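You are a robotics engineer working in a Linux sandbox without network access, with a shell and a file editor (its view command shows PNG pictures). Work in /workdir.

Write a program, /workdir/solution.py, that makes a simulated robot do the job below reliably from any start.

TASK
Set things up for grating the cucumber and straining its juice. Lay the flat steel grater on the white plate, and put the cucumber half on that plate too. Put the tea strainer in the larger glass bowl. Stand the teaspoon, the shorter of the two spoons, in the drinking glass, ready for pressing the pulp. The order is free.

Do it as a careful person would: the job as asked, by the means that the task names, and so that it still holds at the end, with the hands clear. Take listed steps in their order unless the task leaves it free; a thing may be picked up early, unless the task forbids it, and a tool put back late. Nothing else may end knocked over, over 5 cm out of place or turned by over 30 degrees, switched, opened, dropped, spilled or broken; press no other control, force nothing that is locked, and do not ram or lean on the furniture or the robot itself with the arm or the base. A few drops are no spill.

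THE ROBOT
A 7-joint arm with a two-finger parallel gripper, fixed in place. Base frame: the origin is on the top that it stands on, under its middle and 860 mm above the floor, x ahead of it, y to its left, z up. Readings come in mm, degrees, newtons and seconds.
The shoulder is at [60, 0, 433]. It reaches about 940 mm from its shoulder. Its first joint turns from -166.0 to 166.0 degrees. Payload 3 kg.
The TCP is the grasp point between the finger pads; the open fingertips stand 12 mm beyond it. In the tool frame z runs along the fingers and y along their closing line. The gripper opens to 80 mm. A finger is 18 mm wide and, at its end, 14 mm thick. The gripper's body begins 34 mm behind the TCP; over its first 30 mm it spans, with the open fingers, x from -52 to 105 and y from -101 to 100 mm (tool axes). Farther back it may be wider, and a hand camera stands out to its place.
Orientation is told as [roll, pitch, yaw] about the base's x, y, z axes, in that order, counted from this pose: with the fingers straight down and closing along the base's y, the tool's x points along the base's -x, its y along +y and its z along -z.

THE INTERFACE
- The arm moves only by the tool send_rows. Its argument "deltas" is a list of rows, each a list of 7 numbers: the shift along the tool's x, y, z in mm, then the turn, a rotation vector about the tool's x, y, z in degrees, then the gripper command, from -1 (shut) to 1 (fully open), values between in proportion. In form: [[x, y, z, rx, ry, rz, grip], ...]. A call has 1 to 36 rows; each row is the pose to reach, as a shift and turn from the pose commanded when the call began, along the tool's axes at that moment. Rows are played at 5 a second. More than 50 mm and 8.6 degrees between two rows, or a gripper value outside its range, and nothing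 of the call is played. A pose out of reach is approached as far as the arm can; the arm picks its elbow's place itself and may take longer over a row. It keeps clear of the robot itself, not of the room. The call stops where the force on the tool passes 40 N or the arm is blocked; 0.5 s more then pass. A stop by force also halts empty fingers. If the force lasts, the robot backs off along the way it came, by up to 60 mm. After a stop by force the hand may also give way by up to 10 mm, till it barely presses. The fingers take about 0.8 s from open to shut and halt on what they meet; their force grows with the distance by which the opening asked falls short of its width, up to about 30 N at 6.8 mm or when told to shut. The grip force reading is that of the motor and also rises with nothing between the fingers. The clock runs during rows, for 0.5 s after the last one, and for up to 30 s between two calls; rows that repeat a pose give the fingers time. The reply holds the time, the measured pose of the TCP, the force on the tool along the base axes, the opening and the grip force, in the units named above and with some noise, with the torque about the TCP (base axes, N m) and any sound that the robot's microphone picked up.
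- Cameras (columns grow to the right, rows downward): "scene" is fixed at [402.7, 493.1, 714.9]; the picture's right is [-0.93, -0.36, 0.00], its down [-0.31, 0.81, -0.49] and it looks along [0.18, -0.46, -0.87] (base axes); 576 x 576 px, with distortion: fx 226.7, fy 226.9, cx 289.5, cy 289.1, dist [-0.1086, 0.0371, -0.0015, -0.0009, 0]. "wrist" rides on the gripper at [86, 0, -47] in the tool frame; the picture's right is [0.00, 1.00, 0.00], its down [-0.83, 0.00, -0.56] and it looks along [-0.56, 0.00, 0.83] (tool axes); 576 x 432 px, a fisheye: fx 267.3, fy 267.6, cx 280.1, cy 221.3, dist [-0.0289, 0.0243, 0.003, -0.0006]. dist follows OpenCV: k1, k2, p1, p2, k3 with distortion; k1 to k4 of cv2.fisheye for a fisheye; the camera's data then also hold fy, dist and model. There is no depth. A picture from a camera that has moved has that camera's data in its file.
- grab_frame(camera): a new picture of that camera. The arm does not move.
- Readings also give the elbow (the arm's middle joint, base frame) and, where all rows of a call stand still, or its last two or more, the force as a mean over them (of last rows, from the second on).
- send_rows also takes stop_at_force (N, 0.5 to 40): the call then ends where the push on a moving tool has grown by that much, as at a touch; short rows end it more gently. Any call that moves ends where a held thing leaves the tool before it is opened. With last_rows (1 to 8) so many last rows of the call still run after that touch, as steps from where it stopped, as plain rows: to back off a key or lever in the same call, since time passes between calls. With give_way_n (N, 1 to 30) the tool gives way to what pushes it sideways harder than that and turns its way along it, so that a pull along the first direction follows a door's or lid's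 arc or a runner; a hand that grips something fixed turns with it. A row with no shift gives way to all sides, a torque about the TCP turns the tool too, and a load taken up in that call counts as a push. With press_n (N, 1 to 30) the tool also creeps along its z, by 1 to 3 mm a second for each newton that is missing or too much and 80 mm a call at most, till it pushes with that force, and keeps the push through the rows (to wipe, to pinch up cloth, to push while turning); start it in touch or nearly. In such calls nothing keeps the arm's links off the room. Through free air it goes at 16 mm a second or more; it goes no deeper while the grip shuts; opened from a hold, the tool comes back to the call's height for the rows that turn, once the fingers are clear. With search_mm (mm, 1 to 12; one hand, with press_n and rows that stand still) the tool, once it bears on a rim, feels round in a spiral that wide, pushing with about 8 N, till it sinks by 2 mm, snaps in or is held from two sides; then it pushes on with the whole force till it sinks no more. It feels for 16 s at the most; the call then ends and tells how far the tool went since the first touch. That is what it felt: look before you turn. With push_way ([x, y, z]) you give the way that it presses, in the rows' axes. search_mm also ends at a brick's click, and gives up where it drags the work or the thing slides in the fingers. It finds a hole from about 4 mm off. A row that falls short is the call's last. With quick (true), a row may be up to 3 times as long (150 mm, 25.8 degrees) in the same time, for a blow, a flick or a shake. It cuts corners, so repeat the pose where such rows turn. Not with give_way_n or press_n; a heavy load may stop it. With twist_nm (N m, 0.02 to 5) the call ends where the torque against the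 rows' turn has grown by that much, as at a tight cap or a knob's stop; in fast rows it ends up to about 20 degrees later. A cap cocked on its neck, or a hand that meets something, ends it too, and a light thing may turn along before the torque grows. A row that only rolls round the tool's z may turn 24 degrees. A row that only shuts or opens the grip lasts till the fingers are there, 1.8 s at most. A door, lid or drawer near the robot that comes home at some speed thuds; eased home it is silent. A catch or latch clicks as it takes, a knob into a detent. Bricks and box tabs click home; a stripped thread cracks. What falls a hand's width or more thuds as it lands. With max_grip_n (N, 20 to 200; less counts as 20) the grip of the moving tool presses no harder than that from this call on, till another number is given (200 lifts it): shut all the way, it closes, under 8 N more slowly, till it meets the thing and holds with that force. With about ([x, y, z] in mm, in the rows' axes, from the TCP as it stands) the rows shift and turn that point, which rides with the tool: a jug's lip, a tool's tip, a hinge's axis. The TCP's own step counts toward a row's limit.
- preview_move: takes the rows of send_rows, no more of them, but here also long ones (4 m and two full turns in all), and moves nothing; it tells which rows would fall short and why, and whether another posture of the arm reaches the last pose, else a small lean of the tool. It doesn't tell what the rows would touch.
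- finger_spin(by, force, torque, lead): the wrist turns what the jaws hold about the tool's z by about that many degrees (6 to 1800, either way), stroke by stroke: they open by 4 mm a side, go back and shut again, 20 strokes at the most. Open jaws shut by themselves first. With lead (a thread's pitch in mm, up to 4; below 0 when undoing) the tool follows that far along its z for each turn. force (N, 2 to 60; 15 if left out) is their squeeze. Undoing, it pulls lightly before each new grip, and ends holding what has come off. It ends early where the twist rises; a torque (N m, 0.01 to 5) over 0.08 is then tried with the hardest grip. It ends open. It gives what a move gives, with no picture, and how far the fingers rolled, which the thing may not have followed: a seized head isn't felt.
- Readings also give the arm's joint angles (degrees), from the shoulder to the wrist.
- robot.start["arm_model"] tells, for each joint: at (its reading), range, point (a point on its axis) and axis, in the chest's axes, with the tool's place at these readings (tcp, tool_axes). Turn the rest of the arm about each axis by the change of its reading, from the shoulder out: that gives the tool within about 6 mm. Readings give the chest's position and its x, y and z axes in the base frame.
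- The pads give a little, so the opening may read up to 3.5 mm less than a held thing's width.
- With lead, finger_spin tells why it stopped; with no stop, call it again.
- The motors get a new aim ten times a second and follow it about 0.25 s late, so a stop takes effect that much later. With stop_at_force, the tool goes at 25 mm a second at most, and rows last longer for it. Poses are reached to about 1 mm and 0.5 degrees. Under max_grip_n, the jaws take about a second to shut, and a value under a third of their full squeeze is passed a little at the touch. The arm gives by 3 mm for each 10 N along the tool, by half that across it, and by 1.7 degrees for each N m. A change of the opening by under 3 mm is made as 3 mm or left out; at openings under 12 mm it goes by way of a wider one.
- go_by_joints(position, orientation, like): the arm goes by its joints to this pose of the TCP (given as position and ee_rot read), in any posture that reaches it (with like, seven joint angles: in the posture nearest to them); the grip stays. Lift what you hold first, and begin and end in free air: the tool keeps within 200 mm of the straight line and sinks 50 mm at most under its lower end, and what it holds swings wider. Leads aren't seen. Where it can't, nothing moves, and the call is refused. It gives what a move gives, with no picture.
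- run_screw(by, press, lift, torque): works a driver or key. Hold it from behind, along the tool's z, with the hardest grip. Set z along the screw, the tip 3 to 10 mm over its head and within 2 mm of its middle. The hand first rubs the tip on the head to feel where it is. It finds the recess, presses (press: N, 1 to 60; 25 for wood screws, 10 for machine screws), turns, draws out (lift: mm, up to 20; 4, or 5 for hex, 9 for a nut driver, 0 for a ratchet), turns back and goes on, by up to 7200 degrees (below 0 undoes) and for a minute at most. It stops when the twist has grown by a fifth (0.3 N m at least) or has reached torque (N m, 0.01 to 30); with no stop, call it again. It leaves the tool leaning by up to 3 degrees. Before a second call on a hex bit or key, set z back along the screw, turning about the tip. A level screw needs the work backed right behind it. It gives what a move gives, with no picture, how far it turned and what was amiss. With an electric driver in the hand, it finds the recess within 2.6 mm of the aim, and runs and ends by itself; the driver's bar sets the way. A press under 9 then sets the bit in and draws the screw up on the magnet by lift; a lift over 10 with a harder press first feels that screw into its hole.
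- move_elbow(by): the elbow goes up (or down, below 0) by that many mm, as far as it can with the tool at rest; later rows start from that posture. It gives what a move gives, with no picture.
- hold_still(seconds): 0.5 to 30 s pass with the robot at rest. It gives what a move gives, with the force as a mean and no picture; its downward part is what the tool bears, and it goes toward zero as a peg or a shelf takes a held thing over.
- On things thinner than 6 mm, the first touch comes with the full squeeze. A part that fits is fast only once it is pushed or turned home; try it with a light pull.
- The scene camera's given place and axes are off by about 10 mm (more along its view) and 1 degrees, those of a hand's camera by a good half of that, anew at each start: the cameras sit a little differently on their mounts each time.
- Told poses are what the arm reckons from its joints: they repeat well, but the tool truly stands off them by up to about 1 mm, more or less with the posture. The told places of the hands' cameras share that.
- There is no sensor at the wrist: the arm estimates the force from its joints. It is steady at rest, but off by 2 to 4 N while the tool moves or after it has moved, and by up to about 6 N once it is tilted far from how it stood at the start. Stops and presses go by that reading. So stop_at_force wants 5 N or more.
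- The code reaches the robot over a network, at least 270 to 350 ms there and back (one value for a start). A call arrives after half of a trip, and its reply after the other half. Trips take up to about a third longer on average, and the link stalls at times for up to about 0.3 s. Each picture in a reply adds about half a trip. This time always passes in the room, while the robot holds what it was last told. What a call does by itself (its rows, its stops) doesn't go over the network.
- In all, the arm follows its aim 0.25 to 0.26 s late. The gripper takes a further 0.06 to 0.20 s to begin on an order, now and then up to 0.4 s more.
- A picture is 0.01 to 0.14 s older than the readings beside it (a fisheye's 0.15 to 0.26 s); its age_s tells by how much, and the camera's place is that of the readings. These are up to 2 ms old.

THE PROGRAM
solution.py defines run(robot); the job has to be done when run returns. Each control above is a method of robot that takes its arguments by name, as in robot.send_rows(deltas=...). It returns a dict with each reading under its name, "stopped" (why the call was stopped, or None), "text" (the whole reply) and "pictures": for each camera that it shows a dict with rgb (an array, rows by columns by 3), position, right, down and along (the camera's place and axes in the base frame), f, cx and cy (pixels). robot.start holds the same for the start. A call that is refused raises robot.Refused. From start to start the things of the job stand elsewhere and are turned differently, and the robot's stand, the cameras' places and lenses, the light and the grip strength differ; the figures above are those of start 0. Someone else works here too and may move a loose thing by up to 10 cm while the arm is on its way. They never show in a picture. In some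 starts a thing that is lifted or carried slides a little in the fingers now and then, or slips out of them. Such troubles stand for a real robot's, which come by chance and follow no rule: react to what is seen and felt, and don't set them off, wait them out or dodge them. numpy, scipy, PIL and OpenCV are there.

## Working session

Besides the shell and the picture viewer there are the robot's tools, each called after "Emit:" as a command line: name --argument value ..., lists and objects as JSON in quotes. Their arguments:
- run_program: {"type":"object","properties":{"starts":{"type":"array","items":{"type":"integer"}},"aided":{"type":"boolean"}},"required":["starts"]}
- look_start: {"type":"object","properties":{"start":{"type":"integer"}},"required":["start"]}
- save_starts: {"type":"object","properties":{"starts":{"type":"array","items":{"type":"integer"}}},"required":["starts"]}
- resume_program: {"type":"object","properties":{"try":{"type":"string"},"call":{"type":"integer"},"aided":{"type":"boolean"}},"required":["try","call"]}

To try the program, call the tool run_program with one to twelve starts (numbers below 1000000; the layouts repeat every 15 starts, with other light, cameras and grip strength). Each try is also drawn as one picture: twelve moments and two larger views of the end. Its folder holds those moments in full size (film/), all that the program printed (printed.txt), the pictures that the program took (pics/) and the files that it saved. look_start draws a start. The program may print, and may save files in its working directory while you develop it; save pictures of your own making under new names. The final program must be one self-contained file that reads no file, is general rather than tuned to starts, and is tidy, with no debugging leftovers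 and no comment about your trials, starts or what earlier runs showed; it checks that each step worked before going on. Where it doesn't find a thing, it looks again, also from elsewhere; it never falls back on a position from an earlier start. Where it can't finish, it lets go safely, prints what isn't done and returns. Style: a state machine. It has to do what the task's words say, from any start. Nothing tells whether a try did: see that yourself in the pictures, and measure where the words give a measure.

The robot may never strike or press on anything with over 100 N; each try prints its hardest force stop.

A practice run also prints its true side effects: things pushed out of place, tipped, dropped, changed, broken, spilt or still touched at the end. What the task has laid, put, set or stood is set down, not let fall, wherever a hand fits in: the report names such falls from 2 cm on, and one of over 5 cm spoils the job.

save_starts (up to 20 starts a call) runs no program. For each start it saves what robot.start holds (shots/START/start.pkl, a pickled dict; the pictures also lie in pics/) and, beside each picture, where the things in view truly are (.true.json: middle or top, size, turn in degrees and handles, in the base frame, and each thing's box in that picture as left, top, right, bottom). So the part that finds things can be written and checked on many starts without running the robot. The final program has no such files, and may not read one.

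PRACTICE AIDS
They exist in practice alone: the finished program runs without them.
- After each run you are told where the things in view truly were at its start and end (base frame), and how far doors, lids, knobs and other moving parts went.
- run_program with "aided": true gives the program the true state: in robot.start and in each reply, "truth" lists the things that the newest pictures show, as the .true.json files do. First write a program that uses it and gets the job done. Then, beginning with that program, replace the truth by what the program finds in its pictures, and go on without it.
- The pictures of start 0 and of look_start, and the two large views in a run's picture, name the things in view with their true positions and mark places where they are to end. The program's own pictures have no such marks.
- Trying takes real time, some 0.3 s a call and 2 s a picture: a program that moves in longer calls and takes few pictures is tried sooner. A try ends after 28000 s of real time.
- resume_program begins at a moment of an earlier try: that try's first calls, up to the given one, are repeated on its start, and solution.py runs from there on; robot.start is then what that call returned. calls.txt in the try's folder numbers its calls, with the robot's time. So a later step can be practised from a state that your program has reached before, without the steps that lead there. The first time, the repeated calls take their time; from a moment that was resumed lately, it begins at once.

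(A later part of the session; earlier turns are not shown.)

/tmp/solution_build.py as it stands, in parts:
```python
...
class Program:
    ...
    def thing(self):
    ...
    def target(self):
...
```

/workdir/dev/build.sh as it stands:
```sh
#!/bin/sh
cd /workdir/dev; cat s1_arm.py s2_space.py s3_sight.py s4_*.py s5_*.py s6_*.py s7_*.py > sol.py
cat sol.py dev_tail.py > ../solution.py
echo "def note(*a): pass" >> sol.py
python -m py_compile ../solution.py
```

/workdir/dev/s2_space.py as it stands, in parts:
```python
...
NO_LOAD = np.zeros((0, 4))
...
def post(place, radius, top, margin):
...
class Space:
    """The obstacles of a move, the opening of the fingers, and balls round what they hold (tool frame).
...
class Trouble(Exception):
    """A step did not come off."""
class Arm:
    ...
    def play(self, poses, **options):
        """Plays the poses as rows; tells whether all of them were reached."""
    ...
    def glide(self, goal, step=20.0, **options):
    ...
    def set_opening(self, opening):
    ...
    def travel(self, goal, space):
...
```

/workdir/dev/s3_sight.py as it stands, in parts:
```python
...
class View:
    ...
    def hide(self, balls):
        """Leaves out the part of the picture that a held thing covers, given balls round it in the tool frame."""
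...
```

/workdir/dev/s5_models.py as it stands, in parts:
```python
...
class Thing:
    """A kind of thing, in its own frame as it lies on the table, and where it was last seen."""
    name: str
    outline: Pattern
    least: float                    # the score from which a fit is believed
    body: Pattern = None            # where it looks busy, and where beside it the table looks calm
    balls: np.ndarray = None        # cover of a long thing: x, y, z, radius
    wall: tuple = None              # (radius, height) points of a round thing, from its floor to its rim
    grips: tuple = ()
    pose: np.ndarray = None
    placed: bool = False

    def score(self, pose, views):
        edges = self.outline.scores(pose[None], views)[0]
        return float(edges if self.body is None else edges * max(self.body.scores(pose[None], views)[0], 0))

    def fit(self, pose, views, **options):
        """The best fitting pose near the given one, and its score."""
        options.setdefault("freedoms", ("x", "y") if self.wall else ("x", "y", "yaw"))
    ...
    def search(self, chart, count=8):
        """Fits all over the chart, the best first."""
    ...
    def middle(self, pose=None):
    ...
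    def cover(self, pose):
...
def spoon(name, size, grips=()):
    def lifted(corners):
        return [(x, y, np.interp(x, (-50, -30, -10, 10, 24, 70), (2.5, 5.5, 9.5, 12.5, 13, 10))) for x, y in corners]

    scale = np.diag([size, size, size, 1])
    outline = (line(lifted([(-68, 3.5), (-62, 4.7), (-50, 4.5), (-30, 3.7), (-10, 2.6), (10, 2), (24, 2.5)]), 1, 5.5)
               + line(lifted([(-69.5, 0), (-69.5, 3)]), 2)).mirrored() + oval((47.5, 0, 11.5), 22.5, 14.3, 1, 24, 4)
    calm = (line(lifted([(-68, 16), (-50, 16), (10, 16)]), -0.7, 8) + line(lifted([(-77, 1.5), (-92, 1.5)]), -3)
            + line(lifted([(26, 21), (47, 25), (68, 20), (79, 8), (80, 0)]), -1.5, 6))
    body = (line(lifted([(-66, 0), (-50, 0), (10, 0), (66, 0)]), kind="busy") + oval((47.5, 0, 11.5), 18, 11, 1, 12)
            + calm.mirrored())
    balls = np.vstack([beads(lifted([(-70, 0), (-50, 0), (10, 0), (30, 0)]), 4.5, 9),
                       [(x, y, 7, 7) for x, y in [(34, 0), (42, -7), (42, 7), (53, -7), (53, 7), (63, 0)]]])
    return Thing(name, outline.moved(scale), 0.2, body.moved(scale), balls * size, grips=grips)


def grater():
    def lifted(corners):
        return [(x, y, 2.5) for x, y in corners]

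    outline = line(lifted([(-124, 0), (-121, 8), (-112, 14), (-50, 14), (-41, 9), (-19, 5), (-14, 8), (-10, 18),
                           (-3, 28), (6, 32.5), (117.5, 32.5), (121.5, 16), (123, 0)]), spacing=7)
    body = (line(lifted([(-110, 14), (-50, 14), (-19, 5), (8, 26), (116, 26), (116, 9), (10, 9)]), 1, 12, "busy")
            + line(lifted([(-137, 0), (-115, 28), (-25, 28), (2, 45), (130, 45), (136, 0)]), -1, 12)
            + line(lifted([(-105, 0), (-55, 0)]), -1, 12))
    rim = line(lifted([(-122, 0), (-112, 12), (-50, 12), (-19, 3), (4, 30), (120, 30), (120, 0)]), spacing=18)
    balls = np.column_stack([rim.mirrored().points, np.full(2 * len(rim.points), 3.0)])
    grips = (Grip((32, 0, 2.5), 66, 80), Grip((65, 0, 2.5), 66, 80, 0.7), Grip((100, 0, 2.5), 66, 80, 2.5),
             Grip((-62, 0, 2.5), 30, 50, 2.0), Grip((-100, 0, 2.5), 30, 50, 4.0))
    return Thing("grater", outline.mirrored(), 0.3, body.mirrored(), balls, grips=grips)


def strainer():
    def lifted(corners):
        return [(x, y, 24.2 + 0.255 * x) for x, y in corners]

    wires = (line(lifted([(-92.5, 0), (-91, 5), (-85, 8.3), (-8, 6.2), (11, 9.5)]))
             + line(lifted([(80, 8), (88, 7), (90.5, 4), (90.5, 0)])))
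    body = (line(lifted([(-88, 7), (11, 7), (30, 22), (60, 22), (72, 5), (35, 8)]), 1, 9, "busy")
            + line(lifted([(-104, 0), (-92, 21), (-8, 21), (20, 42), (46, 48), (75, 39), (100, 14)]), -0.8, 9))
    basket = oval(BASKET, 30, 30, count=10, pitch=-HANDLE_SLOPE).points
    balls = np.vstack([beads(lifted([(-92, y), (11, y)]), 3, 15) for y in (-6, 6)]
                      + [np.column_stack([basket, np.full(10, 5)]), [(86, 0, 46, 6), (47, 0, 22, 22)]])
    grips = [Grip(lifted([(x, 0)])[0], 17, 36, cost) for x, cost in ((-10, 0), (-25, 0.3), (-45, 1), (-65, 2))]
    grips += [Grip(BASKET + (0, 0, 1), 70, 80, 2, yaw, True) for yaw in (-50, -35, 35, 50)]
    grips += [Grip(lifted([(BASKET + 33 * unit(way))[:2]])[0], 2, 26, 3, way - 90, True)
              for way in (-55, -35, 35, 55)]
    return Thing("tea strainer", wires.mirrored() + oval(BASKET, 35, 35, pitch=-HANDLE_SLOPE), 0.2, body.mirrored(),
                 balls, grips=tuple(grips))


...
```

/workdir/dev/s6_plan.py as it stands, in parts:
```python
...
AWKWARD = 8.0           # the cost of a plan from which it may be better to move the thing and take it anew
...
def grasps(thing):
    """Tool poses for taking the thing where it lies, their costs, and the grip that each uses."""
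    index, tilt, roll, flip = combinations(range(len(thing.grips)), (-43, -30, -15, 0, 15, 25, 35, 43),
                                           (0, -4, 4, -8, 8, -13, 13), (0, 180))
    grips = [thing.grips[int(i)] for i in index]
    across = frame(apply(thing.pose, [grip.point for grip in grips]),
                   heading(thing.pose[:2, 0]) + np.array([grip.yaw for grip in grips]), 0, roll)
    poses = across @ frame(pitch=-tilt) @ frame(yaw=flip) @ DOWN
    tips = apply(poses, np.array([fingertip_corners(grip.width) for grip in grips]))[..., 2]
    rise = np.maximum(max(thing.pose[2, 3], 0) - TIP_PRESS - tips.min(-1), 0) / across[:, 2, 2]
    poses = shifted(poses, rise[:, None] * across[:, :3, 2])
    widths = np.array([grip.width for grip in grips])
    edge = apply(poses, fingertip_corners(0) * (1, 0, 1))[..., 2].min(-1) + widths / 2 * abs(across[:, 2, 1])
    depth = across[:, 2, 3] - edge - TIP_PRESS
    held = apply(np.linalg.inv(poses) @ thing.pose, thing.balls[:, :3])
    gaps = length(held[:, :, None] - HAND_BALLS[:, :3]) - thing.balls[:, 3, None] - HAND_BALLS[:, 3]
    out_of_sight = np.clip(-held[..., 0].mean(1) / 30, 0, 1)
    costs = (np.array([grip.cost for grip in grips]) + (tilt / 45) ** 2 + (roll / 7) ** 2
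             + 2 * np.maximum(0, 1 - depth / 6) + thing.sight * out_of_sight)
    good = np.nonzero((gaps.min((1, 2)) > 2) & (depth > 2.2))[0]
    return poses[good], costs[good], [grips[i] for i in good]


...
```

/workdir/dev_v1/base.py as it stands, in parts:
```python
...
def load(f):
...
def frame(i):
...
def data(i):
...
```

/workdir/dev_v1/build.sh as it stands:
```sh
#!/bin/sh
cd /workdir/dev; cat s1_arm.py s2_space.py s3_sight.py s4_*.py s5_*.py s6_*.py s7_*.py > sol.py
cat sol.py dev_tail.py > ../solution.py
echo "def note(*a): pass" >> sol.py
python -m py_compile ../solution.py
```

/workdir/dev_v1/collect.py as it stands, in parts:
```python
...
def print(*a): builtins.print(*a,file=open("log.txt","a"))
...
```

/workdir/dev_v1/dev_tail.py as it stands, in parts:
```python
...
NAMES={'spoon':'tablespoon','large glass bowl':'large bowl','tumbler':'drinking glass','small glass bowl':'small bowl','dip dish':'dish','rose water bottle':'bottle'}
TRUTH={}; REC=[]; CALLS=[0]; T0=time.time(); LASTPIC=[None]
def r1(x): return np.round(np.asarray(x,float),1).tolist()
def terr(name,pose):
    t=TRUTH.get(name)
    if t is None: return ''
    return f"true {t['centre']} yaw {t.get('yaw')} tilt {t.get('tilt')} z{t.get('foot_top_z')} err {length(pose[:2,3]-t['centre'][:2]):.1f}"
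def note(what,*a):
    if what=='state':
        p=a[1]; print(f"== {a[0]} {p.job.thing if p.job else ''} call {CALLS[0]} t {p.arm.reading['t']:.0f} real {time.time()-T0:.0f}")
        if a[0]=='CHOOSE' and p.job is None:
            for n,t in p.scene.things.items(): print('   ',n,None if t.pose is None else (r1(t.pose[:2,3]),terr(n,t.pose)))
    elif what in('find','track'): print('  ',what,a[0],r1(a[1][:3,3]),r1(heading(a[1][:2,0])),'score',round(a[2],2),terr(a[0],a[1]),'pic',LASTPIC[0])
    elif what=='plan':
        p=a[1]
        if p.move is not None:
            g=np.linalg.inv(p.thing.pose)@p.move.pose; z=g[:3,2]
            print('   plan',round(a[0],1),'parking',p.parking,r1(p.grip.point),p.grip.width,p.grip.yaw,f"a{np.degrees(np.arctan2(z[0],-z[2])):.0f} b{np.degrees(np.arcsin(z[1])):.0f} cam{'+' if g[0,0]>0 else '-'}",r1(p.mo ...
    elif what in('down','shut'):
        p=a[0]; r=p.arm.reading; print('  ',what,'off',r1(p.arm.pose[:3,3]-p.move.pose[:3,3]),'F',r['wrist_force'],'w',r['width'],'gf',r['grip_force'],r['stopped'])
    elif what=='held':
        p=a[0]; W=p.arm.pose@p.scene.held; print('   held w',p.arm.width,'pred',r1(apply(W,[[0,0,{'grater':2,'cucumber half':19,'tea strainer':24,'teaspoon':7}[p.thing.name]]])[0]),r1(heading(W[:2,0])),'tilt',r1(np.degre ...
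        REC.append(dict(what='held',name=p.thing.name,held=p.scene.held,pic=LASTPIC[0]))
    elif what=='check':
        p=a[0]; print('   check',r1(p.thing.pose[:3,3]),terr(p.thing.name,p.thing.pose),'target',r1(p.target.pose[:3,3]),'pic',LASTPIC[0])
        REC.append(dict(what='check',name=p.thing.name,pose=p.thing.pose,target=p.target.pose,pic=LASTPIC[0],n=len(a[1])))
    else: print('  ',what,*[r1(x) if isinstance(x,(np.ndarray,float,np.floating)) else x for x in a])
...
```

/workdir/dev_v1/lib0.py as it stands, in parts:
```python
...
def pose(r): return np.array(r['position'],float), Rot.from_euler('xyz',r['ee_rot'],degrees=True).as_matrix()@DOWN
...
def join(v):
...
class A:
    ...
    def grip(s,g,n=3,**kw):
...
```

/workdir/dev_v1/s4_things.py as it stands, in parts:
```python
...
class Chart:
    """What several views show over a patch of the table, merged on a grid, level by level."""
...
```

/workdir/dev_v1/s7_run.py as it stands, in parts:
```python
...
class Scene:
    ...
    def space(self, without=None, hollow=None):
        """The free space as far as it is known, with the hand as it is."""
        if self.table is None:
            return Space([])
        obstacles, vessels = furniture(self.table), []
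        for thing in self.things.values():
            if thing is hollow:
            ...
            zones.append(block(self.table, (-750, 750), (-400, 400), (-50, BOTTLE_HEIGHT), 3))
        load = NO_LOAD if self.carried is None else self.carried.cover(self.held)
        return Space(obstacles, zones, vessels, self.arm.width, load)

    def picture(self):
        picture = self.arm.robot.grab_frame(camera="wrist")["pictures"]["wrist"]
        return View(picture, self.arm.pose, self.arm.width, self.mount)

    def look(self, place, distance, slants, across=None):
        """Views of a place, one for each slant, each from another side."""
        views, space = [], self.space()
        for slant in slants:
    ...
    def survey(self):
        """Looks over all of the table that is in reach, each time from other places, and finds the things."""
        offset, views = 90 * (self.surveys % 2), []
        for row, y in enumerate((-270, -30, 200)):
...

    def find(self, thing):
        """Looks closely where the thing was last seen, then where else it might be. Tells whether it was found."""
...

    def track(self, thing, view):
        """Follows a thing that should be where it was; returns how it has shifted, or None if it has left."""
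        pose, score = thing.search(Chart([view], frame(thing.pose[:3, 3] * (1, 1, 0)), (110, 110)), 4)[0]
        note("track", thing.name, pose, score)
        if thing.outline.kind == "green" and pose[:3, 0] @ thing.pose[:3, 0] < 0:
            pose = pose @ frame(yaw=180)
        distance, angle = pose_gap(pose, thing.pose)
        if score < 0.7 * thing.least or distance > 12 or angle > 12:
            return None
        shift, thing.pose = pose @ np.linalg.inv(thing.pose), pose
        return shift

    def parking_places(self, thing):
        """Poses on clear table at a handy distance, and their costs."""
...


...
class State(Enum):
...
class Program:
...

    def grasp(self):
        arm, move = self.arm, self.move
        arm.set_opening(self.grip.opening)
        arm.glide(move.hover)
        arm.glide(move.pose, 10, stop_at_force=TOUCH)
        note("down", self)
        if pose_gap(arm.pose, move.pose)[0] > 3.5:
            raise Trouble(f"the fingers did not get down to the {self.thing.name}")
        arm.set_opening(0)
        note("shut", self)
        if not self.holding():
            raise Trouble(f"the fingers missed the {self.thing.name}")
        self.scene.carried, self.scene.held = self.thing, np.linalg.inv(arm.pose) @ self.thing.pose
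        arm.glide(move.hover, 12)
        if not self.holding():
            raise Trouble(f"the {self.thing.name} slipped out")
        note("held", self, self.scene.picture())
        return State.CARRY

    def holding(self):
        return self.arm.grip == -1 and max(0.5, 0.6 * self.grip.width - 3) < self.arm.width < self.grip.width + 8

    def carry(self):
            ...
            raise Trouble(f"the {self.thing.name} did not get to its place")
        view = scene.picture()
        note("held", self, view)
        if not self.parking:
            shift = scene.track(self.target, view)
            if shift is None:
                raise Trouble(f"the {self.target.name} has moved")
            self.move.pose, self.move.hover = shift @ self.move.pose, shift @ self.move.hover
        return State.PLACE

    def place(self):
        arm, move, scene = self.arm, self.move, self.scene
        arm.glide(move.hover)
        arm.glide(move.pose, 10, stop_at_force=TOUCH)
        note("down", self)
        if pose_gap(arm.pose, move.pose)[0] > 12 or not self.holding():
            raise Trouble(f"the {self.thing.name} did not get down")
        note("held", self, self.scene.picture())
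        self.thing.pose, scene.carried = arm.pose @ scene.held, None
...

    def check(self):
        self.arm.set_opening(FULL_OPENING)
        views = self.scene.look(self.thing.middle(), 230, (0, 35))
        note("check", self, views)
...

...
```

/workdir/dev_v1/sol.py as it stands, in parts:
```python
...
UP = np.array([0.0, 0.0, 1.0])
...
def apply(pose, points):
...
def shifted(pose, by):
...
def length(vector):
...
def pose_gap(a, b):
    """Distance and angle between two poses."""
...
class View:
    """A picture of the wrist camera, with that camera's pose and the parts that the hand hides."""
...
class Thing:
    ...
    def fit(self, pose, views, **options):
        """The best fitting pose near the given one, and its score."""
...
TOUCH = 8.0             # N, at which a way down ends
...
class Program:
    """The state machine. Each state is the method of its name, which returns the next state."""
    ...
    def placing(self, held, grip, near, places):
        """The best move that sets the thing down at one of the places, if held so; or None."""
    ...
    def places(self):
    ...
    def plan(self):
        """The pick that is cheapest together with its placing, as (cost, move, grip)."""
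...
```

```bash
cd /workdir/dev; python - <<'E'
def sub(f,a,b,n=1):
    s=open(f).read(); assert s.count(a)>=1,(f,a); open(f,'w').write(s.replace(a,b) if n==0 else s.replace(a,b,n))
f='s6_plan.py'
sub(f,'''    out_of_sight = np.clip(-held[..., 0].mean(1) / 30, 0, 1)
''','')
sub(f,"thing.sight * out_of_sight)","thing.in_view * (flip > 0))")
f='s5_models.py'
sub(f,'''    grips: tuple = ()
''','''    grips: tuple = ()
    in_view: float = 0.0            # the cost of holding it with its head, the +x end, before the camera
''')
sub(f,"balls * size, grips=grips)","balls * size, grips=grips, in_view=-0.5)")
sub(f,"balls, grips=grips)\n\n\ndef strainer","balls, grips=grips, in_view=0.4)\n\n\ndef strainer")
sub(f,"balls, grips=tuple(grips))","balls, grips=tuple(grips), in_view=1.5)")
E
cat > t8.py <<'E'
from sol import *
import base,time,pickle,sys
MT=pickle.load(open('mt2.pkl','rb'))
NAMES={'spoon':'tablespoon','large glass bowl':'large bowl','tumbler':'drinking glass','small glass bowl':'small bowl','dip dish':'dish','rose water bottle':'bottle'}
def tpose(t): return frame([*t['centre'][:2],0],t['yaw']+(90 if t['name']=='grater' else 0))
class R: pass
def setup(i,views=False):
    D=base.data(i); r=R(); r.start=D['start']; P=Program(r); S=P.scene; S.mount,S.table=MT[i]
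    S.overview=[View(s['pic'],s['pose'],s['width'],S.mount) for s in D['shots'] if s['tag']=='survey'][:None if views else 1]
    for s in ([D['start']]+D['shots'])[::-1]:
        for t in s['truth']:
            n=NAMES.get(t['name'],t['name'])
            if n in S.things: S.things[n].pose=tpose(t)
    return P
def desc(P,cost,move,grip):
    held=np.linalg.inv(move.pose)@P.thing.pose; g=np.linalg.inv(held); pl=P.placing(held,grip,move.posture,P.places())
    z=g[:3,2]; W=pl.pose@held
    return W,f"{P.job.thing[:6]} x{grip.point[0]:.0f} y{grip.yaw:.0f} a{np.degrees(np.arctan2(z[0],-z[2])):.0f} b{np.degrees(np.arcsin(z[1])):.0f} cam{'+' if g[0,0]>0 else '-'} c{move.cost:.1f}+{pl.cost:.1f} t{np.degrees(np.arccos(-pl.pose[2,2])):.0f}"
def job(P,j):
    P.job=j; P.thing,P.target=P.scene.things[j.thing],P.scene.things[j.target]; out=[]
    for k in range(3):
        P.parking=False; b=P.plan()
        if b[0]>AWKWARD:
            P.parking=True; c=P.plan()
            if c[0]<b[0]: b=c
            else: P.parking=False
        if b[1] is None: out.append(j.thing+' NONE'); break
        W,d=desc(P,*b); out.append(('PARK ' if P.parking else '')+d); P.thing.pose=W
        if not P.parking: break
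    return ' > '.join(out)
if __name__=='__main__':
  for i in map(int,sys.argv[1:]):
    P=setup(i,True); t0=time.time()
    print(i,' | '.join(job(P,j) for j in P.jobs),round(time.time()-t0),flush=True)
E
./build.sh; (python t8.py 0 1 2 3 4 5 6 7 > /tmp/a.txt 2>&1 & python t8.py 8 9 10 11 12 13 14 > /tmp/b.txt 2>&1; wait); cat /tmp/a.txt /tmp/b.txt
```

```text
Traceback (most recent call last):
  File "/workdir/dev/t8.py", line 34, in <module>
    print(i,' | '.join(job(P,j) for j in P.jobs),round(time.time()-t0),flush=True)
            ~~~~~~~~~~^^^^^^^^^^^^^^^^^^^^^^^^^^
  File "/workdir/dev/t8.py", line 34, in <genexpr>
    print(i,' | '.join(job(P,j) for j in P.jobs),round(time.time()-t0),flush=True)
                       ~~~^^^^^
  File "/workdir/dev/t8.py", line 22, in job
    P.parking=False; b=P.plan()
                       ~~~~~~^^
  File "/workdir/dev/sol.py", line 1223, in plan
    for count, (move, grip) in enumerate(pick_moves(self.thing, self.scene.space(self.thing), self.arm.joints)):
                               ~~~~~~~~~^^^^^^^^^^^^^^^^^^^^^^^^^^^^^^^^^^^^^^^^^^^^^^^^^^^^^^^^^^^^^^^^^^^^^^^
  File "/workdir/dev/sol.py", line 981, in pick_moves
    room = np.array([replace(space, opening=grip.opening).hand_room(pose) for pose, grip in zip(poses, grips)])
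                     ~~~~~~~~~~~~~~~~~~~~~~~~~~~~~~~~~~~~~~~~~~~~~~^^^^^^
  File "/workdir/dev/sol.py", line 299, in hand_room
    clearance(self.vessels, middles[..., hand, :], balls[hand, 3]),
    ~~~~~~~~~^^^^^^^^^^^^^^^^^^^^^^^^^^^^^^^^^^^^^^^^^^^^^^^^^^^^^
  File "/workdir/dev/sol.py", line 274, in clearance
    for obstacle in obstacles if len(radii) else ():
                    ^^^^^^^^^^^^^^^^^^^^^^^^^^^^^^^
TypeError: 'float' object is not iterable
Traceback (most recent call last):
  File "/workdir/dev/t8.py", line 34, in <module>
    print(i,' | '.join(job(P,j) for j in P.jobs),round(time.time()-t0),flush=True)
            ~~~~~~~~~~^^^^^^^^^^^^^^^^^^^^^^^^^^
  File "/workdir/dev/t8.py", line 34, in <genexpr>
    print(i,' | '.join(job(P,j) for j in P.jobs),round(time.time()-t0),flush=True)
                       ~~~^^^^^
  File "/workdir/dev/t8.py", line 22, in job
    P.parking=False; b=P.plan()
                       ~~~~~~^^
  File "/workdir/dev/sol.py", line 1223, in plan
    for count, (move, grip) in enumerate(pick_moves(self.thing, self.scene.space(self.thing), self.arm.joints)):
                               ~~~~~~~~~^^^^^^^^^^^^^^^^^^^^^^^^^^^^^^^^^^^^^^^^^^^^^^^^^^^^^^^^^^^^^^^^^^^^^^^
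  File "/workdir/dev/sol.py", line 981, in pick_moves
    room = np.array([replace(space, opening=grip.opening).hand_room(pose) for pose, grip in zip(poses, grips)])
                     ~~~~~~~~~~~~~~~~~~~~~~~~~~~~~~~~~~~~~~~~~~~~~~^^^^^^
  File "/workdir/dev/sol.py", line 299, in hand_room
    clearance(self.vessels, middles[..., hand, :], balls[hand, 3]),
    ~~~~~~~~~^^^^^^^^^^^^^^^^^^^^^^^^^^^^^^^^^^^^^^^^^^^^^^^^^^^^^
  File "/workdir/dev/sol.py", line 274, in clearance
    for obstacle in obstacles if len(radii) else ():
                    ^^^^^^^^^^^^^^^^^^^^^^^^^^^^^^^
TypeError: 'float' object is not iterable
```

```bash
cd /workdir/dev; python - <<'E'
def sub(f,a,b,n=1):
    s=open(f).read(); assert s.count(a)>=1,(f,a); open(f,'w').write(s.replace(a,b) if n==0 else s.replace(a,b,n))
f='s7_run.py'
sub(f,'''        load = NO_LOAD if self.carried is None else self.carried.cover(self.held)
        return Space(obstacles, zones, vessels, self.arm.width, load)
''','''        berths = [post(thing.pose[:3, 3], thing.wall[-1][0] + 70, thing.wall[-1][1], 0)
                  for thing in (self.things["large bowl"], self.things["drinking glass"]) if thing.pose is not None]
        return Space(obstacles, zones, berths, vessels, self.arm.width, self.load())

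    def load(self):
        return NO_LOAD if self.carried is None else self.carried.cover(self.held)
''')
sub(f,'''    def picture(self):
        picture = self.arm.robot.grab_frame(camera="wrist")["pictures"]["wrist"]
        return View(picture, self.arm.pose, self.arm.width, self.mount)
''','''    def picture(self):
        picture = self.arm.robot.grab_frame(camera="wrist")["pictures"]["wrist"]
        view = View(picture, self.arm.pose, self.arm.width, self.mount)
        if self.carried is not None:
            view.hide(self.load())
        return view
''')
s=open(f).read()
a=s.index("    def track(self"); b=s.index("    def parking_places")
s=s[:a]+'''    def track(self, thing, view):
        """Follows a thing that should be where it was; returns how it has shifted, or None if it isn't seen there."""
        pose, score = thing.fit(thing.pose, [view], span=4.0)
        rival, rival_score = thing.search(Chart([view], frame(thing.pose[:3, 3] * (1, 1, 0)), (110, 110)), 4)[0]
        note("track", thing.name, pose, score)
        note("rival", thing.name, rival, rival_score)
        if score < 0.7 * max(thing.least, rival_score) or pose_gap(pose, thing.pose)[0] > 12:
            return None
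        shift, thing.pose = pose @ np.linalg.inv(thing.pose), pose
        return shift

'''+s[b:]
a=s.index("    def grasp(self"); b=s.index("    def holding")
s=s[:a]+'''    def grasp(self):
        arm, move = self.arm, self.move
        if not (arm.set_opening(self.grip.opening) and arm.glide(move.hover)
                and arm.glide(shifted(move.pose, 4 * UP), 10, stop_at_force=TOUCH)):
            raise Trouble(f"the fingers did not get down to the {self.thing.name}")
        arm.play([move.pose] * 2)
        note("down", self)
        arm.set_opening(0)
        note("shut", self)
        if not self.holding():
            raise Trouble(f"the fingers missed the {self.thing.name}")
        self.scene.carried, self.scene.held = self.thing, np.linalg.inv(arm.pose) @ self.thing.pose
        arm.glide(move.hover, 12)
        if not self.holding():
            raise Trouble(f"the {self.thing.name} slipped out")
        note("held", self, self.scene.picture())
        return State.CARRY

'''+s[b:]
a=s.index("        view = scene.picture()\n        note(\"held\", self, view)"); b=s.index("    def place(self)")
s=s[:a]+'''        view = scene.picture()
        note("held", self, view)
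        if self.parking:
            return State.PLACE
        before = self.target.pose
        if scene.track(self.target, view) is None:
            if not scene.find(self.target):
                raise Trouble(f"the {self.target.name} was not found")
            if pose_gap(before, self.target.pose)[0] > 8:
                return State.CARRY
            if not arm.travel(self.move.posture, scene.space()):
                raise Trouble(f"no way back to the {self.target.name}")
        shift = self.target.pose @ np.linalg.inv(before)
        self.move.pose, self.move.hover = shift @ self.move.pose, shift @ self.move.hover
        return State.PLACE

'''+s[b:]
s=s.replace('''        note("held", self, self.scene.picture())
        self.thing.pose, scene.carried''','''        view = scene.picture()
        note("held", self, view)
        note("bottom", self, view)
        self.thing.pose, scene.carried''')
s=s.replace("self.scene.look(self.thing.middle(), 230, (0, 35))","self.scene.look(self.thing.middle(), 230, (0, 35, 35))")
s=s.replace('''        offset, views = 90 * (self.surveys % 2), []''','''        offset, views = 90 * (self.surveys % 2), []''')
open(f,'w').write(s)
f='dev_tail.py'
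sub(f,"what in('find','track')","what in('find','track','rival')")
sub(f,"    elif what=='check':","""    elif what=='bottom':
        p=a[0]
        if not p.parking: b=p.target.pose; p.scene.track(p.target,a[1]); p.target.pose=b
    elif what=='check':""")
sub(f,"err {length(pose[:2,3]-t['centre'][:2]):.1f}","err {length(apply(pose,[[0,0,CZ.get(name,0)]])[0,:2]-t['centre'][:2]):.1f}")
sub(f,"TRUTH={};","CZ={'grater':2,'cucumber half':19,'tea strainer':24,'teaspoon':7}\nTRUTH={};")
E
./build.sh; (python t8.py 0 1 2 3 4 5 6 7 > /tmp/a.txt 2>&1 & python t8.py 8 9 10 11 12 13 14 > /tmp/b.txt 2>&1; wait); cat /tmp/a.txt /tmp/b.txt
```

```text
0 grater x32 y0 a0 b-0 cam- c1.6+0.2 t4 | cucumb x3 y0 a-0 b0 cam+ c0.3+0.4 t0 | tea st x-10 y0 a15 b0 cam- c0.7+0.7 t18 | teaspo x-27 y0 a25 b4 cam+ c1.4+1.5 t47 4
1 grater x32 y0 a-15 b0 cam- c2.0+0.6 t19 | cucumb x3 y0 a0 b0 cam- c0.3+0.6 t0 | tea st x-10 y0 a0 b-0 cam- c0.3+1.1 t33 | teaspo x-27 y0 a25 b-0 cam+ c0.3+2.0 t47 5
2 grater x32 y0 a0 b-0 cam- c1.6+0.2 t4 | cucumb x3 y0 a15 b-13 cam+ c4.9+0.8 t20 | PARK tea st x44 y50 a-20 b-23 cam- c3.0+3.7 t30 > tea st x-10 y0 a15 b-0 cam- c0.5+0.7 t18 | teaspo x-38 y0 a15 b-0 cam- c1.6+1.2 t57 10
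3 grater x32 y0 a-15 b-0 cam- c2.0+0.6 t19 | cucumb x3 y0 a-0 b0 cam+ c0.3+0.4 t0 | tea st x-10 y0 a0 b-4 cam- c1.4+1.5 t33 | teaspo x-27 y0 a25 b0 cam+ c0.4+1.7 t47 5
4 grater x32 y0 a0 b0 cam- c1.7+0.3 t4 | cucumb x3 y0 a0 b0 cam- c0.6+0.5 t0 | tea st x-10 y0 a0 b4 cam- c0.7+2.7 t33 | teaspo x-38 y0 a25 b-0 cam+ c0.8+1.3 t50 6
5 grater x65 y0 a-15 b-0 cam- c3.5+0.7 t19 | cucumb x3 y0 a0 b-0 cam- c0.5+0.6 t0 | PARK tea st x44 y-50 a-31 b31 cam- c3.4+3.0 t43 > tea st x-10 y0 a0 b0 cam- c0.3+1.1 t33 | teaspo x-27 y0 a25 b-0 cam+ c0.4+1.6 t47 8
6 grater x32 y0 a0 b0 cam- c1.6+0.2 t4 | cucumb x3 y0 a0 b0 cam- c0.4+0.6 t0 | tea st x-10 y0 a15 b0 cam- c1.1+0.9 t18 | teaspo x-27 y0 a25 b0 cam+ c0.4+2.1 t47 4
7 grater x32 y0 a0 b0 cam- c1.8+0.2 t4 | cucumb x3 y0 a0 b-0 cam- c0.5+0.6 t0 | tea st x-10 y0 a15 b-0 cam- c1.4+0.8 t18 | teaspo x-27 y0 a25 b0 cam+ c0.8+2.2 t47 4
8 grater x-100 y0 a0 b0 cam- c6.0+0.2 t4 | cucumb x3 y0 a-0 b0 cam+ c0.3+0.4 t0 | tea st x-10 y0 a35 b0 cam+ c2.6+0.5 t2 | PARK teaspo x-17 y0 a-30 b-0 cam- c2.2+2.0 t30 > teaspo x-38 y0 a15 b0 cam+ c1.0+4.2 t71 7
9 grater x32 y0 a0 b-0 cam- c1.6+0.2 t4 | cucumb x3 y0 a-0 b0 cam+ c0.3+0.4 t0 | tea st x-10 y0 a15 b-4 cam- c1.1+1.3 t18 | teaspo x-27 y0 a15 b-0 cam+ c0.3+2.7 t57 5
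10 grater x32 y0 a25 b0 cam+ c2.3+0.7 t21 | cucumb x3 y0 a25 b-0 cam+ c0.8+1.6 t25 | PARK tea st x44 y35 a-25 b-17 cam- c2.9+2.1 t30 > tea st x-10 y0 a15 b0 cam- c0.9+1.0 t18 | teaspo x-27 y0 a25 b0 cam+ c0.3+1.8 t47 10
11 grater x32 y0 a25 b0 cam+ c2.9+0.7 t21 | cucumb x3 y0 a0 b-0 cam- c0.4+0.5 t0 | tea st x-10 y0 a15 b-0 cam- c1.8+1.2 t18 | teaspo x-38 y0 a25 b-0 cam+ c1.0+1.5 t47 5
12 grater x32 y0 a0 b-0 cam- c1.5+0.2 t4 | cucumb x3 y0 a-0 b0 cam+ c0.3+0.6 t0 | PARK tea st x44 y-35 a-25 b17 cam- c3.6+2.2 t30 > tea st x-10 y0 a-0 b-0 cam- c0.3+2.6 t33 | PARK teaspo x-17 y0 a-0 b8 cam+ c2.3+1.8 t8 > teaspo x-27 y0 a25 b0 cam+ c1.0+2.6 t57 12
13 grater x32 y0 a0 b-0 cam- c1.7+0.3 t4 | cucumb x3 y0 a-0 b0 cam+ c0.4+0.5 t0 | tea st x-10 y0 a35 b0 cam+ c2.3+0.6 t2 | teaspo x-27 y0 a25 b-0 cam+ c0.7+1.7 t47 5
14 grater x65 y0 a-15 b-0 cam- c3.0+0.4 t19 | cucumb x3 y0 a0 b-0 cam- c0.4+0.4 t0 | tea st x-10 y0 a-15 b0 cam- c2.2+2.2 t48 | teaspo x-17 y0 a25 b-4 cam+ c1.8+1.9 t56 4
```

Emit:
run_program --starts '[0,1,2,3,4,5,6,7,8,9,10,12]' --aided true

```text
start 0: the simulator could not run this start; take another

start 1: the simulator could not run this start; take another

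start 2: the simulator could not run this start; take another

start 3: the simulator could not run this start; take another

start 4: the simulator could not run this start; take another

start 5: the simulator could not run this start; take another

start 6: the simulator could not run this start; take another

start 7: the simulator could not run this start; take another

start 8: the program ran to its end; ended at 624 s after 266 calls; force stops 2, the hardest at 40 N; side effects: cucumber half broken; picture: runs/010_start8/film.png
truly, at the start (base frame, mm): grater middle [875.0, -39.0, 2.0], turned -35.0 degrees; plate middle [557.0, 322.0, 11.0], turned -151.0 degrees; cucumber half middle [655.0, -117.0, 19.0], turned 119.0 degrees; tea strainer middle [231.0, -54.0, 24.0], turned -167.0 degrees; large glass bowl middle [272.0, 482.0, 35.0], turned -152.0 degrees; teaspoon middle [851.0, 197.0, 7.0], turned 176.0 degrees; tumbler middle [820.0, 437.0, 46.0], turned 33.0 degrees; lid middle [537.0, 550.0, 144.0], turned 8.0 degrees; small glass bowl middle [337.0, 190.0, 24.0], turned 0.0 degrees; rose water bottle middle [537.0, 550.0, 74.0], turned 8.0 degrees; lid middle [657.0, 555.0, 86.0], turned -6.0 degrees; oil dropper bottle middle [490.0, 556.0, 610.0], turned -10.0 degrees; oil dropper bottle middle [550.0, 556.0, 610.0], turned -4.0 degrees; coffee jar middle [392.0, 544.0, 617.0], turned 27.0 degrees; gram flour jar middle [657.0, 555.0, 45.0], turned -6.0 degrees; clay mask jar middle [640.0, 556.0, 595.0], turned 2.0 degrees
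truly, at the end (base frame, mm): grater middle [607.0, 308.0, 19.0], turned 45.0 degrees; plate middle [557.0, 322.0, 11.0], turned -151.0 degrees; cucumber half middle [522.0, 291.0, 25.0], turned -170.0 degrees; tea strainer middle [304.0, 508.0, 58.0], turned -140.0 degrees; large glass bowl middle [272.0, 482.0, 35.0], turned -152.0 degrees; teaspoon middle [598.0, 61.0, 7.0], turned 1.0 degrees; tumbler middle [820.0, 437.0, 46.0], turned 33.0 degrees; small glass bowl middle [337.0, 190.0, 24.0], turned 0.0 degrees
truly, parts that move: kitchen scale tare button slides from 0 (shut) to 2 (open) mm: -0 at the start, -0 to -0 on the way, -0 at the end

start 9: the simulator could not run this start; take another

start 10: the simulator could not run this start; take another

start 12: the program ran to its end; ended at 455 s after 200 calls; force stops 0; side effects: none; picture: runs/010_start12/film.png
truly, at the start (base frame, mm): grater middle [667.0, -131.0, 2.0], turned -131.0 degrees; plate middle [476.0, 208.0, 11.0], turned 13.0 degrees; cucumber half middle [429.0, -136.0, 19.0], turned 160.0 degrees; tea strainer middle [215.0, -26.0, 24.0], turned 68.0 degrees; large glass bowl middle [271.0, 445.0, 35.0], turned -10.0 degrees; teaspoon middle [850.0, -52.0, 7.0], turned -95.0 degrees; tumbler middle [846.0, 368.0, 46.0], turned -34.0 degrees; small glass bowl middle [224.0, 140.0, 24.0], turned 0.0 degrees
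truly, at the end (base frame, mm): grater middle [428.0, 183.0, 19.0], turned -89.0 degrees; plate middle [476.0, 208.0, 11.0], turned 13.0 degrees; cucumber half middle [460.0, 263.0, 25.0], turned 131.0 degrees; tea strainer middle [253.0, 410.0, 57.0], turned 60.0 degrees; large glass bowl middle [270.0, 443.0, 35.0], turned -7.0 degrees; teaspoon middle [853.0, 379.0, 67.0], turned -129.0 degrees; tumbler middle [846.0, 368.0, 46.0], turned -34.0 degrees; lid middle [854.0, 500.0, 93.0], turned 10.0 degrees; honey jar middle [854.0, 500.0, 48.0], turned 10.0 degrees; lid middle [659.0, 515.0, 86.0], turned -6.0 degrees; spoon middle [859.0, 160.0, 9.0], turned 93.0 degrees; dip dish middle [964.0, 380.0, 15.0], turned 0.0 degrees; brown sugar jar middle [659.0, 515.0, 45.0], turned -6.0 degrees; mask brush middle [920.0, 141.0, 4.0], turned 98.0 degrees; lid middle [544.0, 505.0, 86.0], turned -6.0 degrees; cotton pad middle [1004.0, 504.0, 1.0], its own corners [[966.0, 478.0, 1.0], [1026.0, 471.0, 1.0], [1041.0, 530.0, 1.0], [981.0, 536.0, 2.0]], 100% lying open
truly, parts that move: kitchen scale tare button slides from 0 (shut) to 2 (open) mm: -0 at the start, -0 to -0 on the way, -0 at the end
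```

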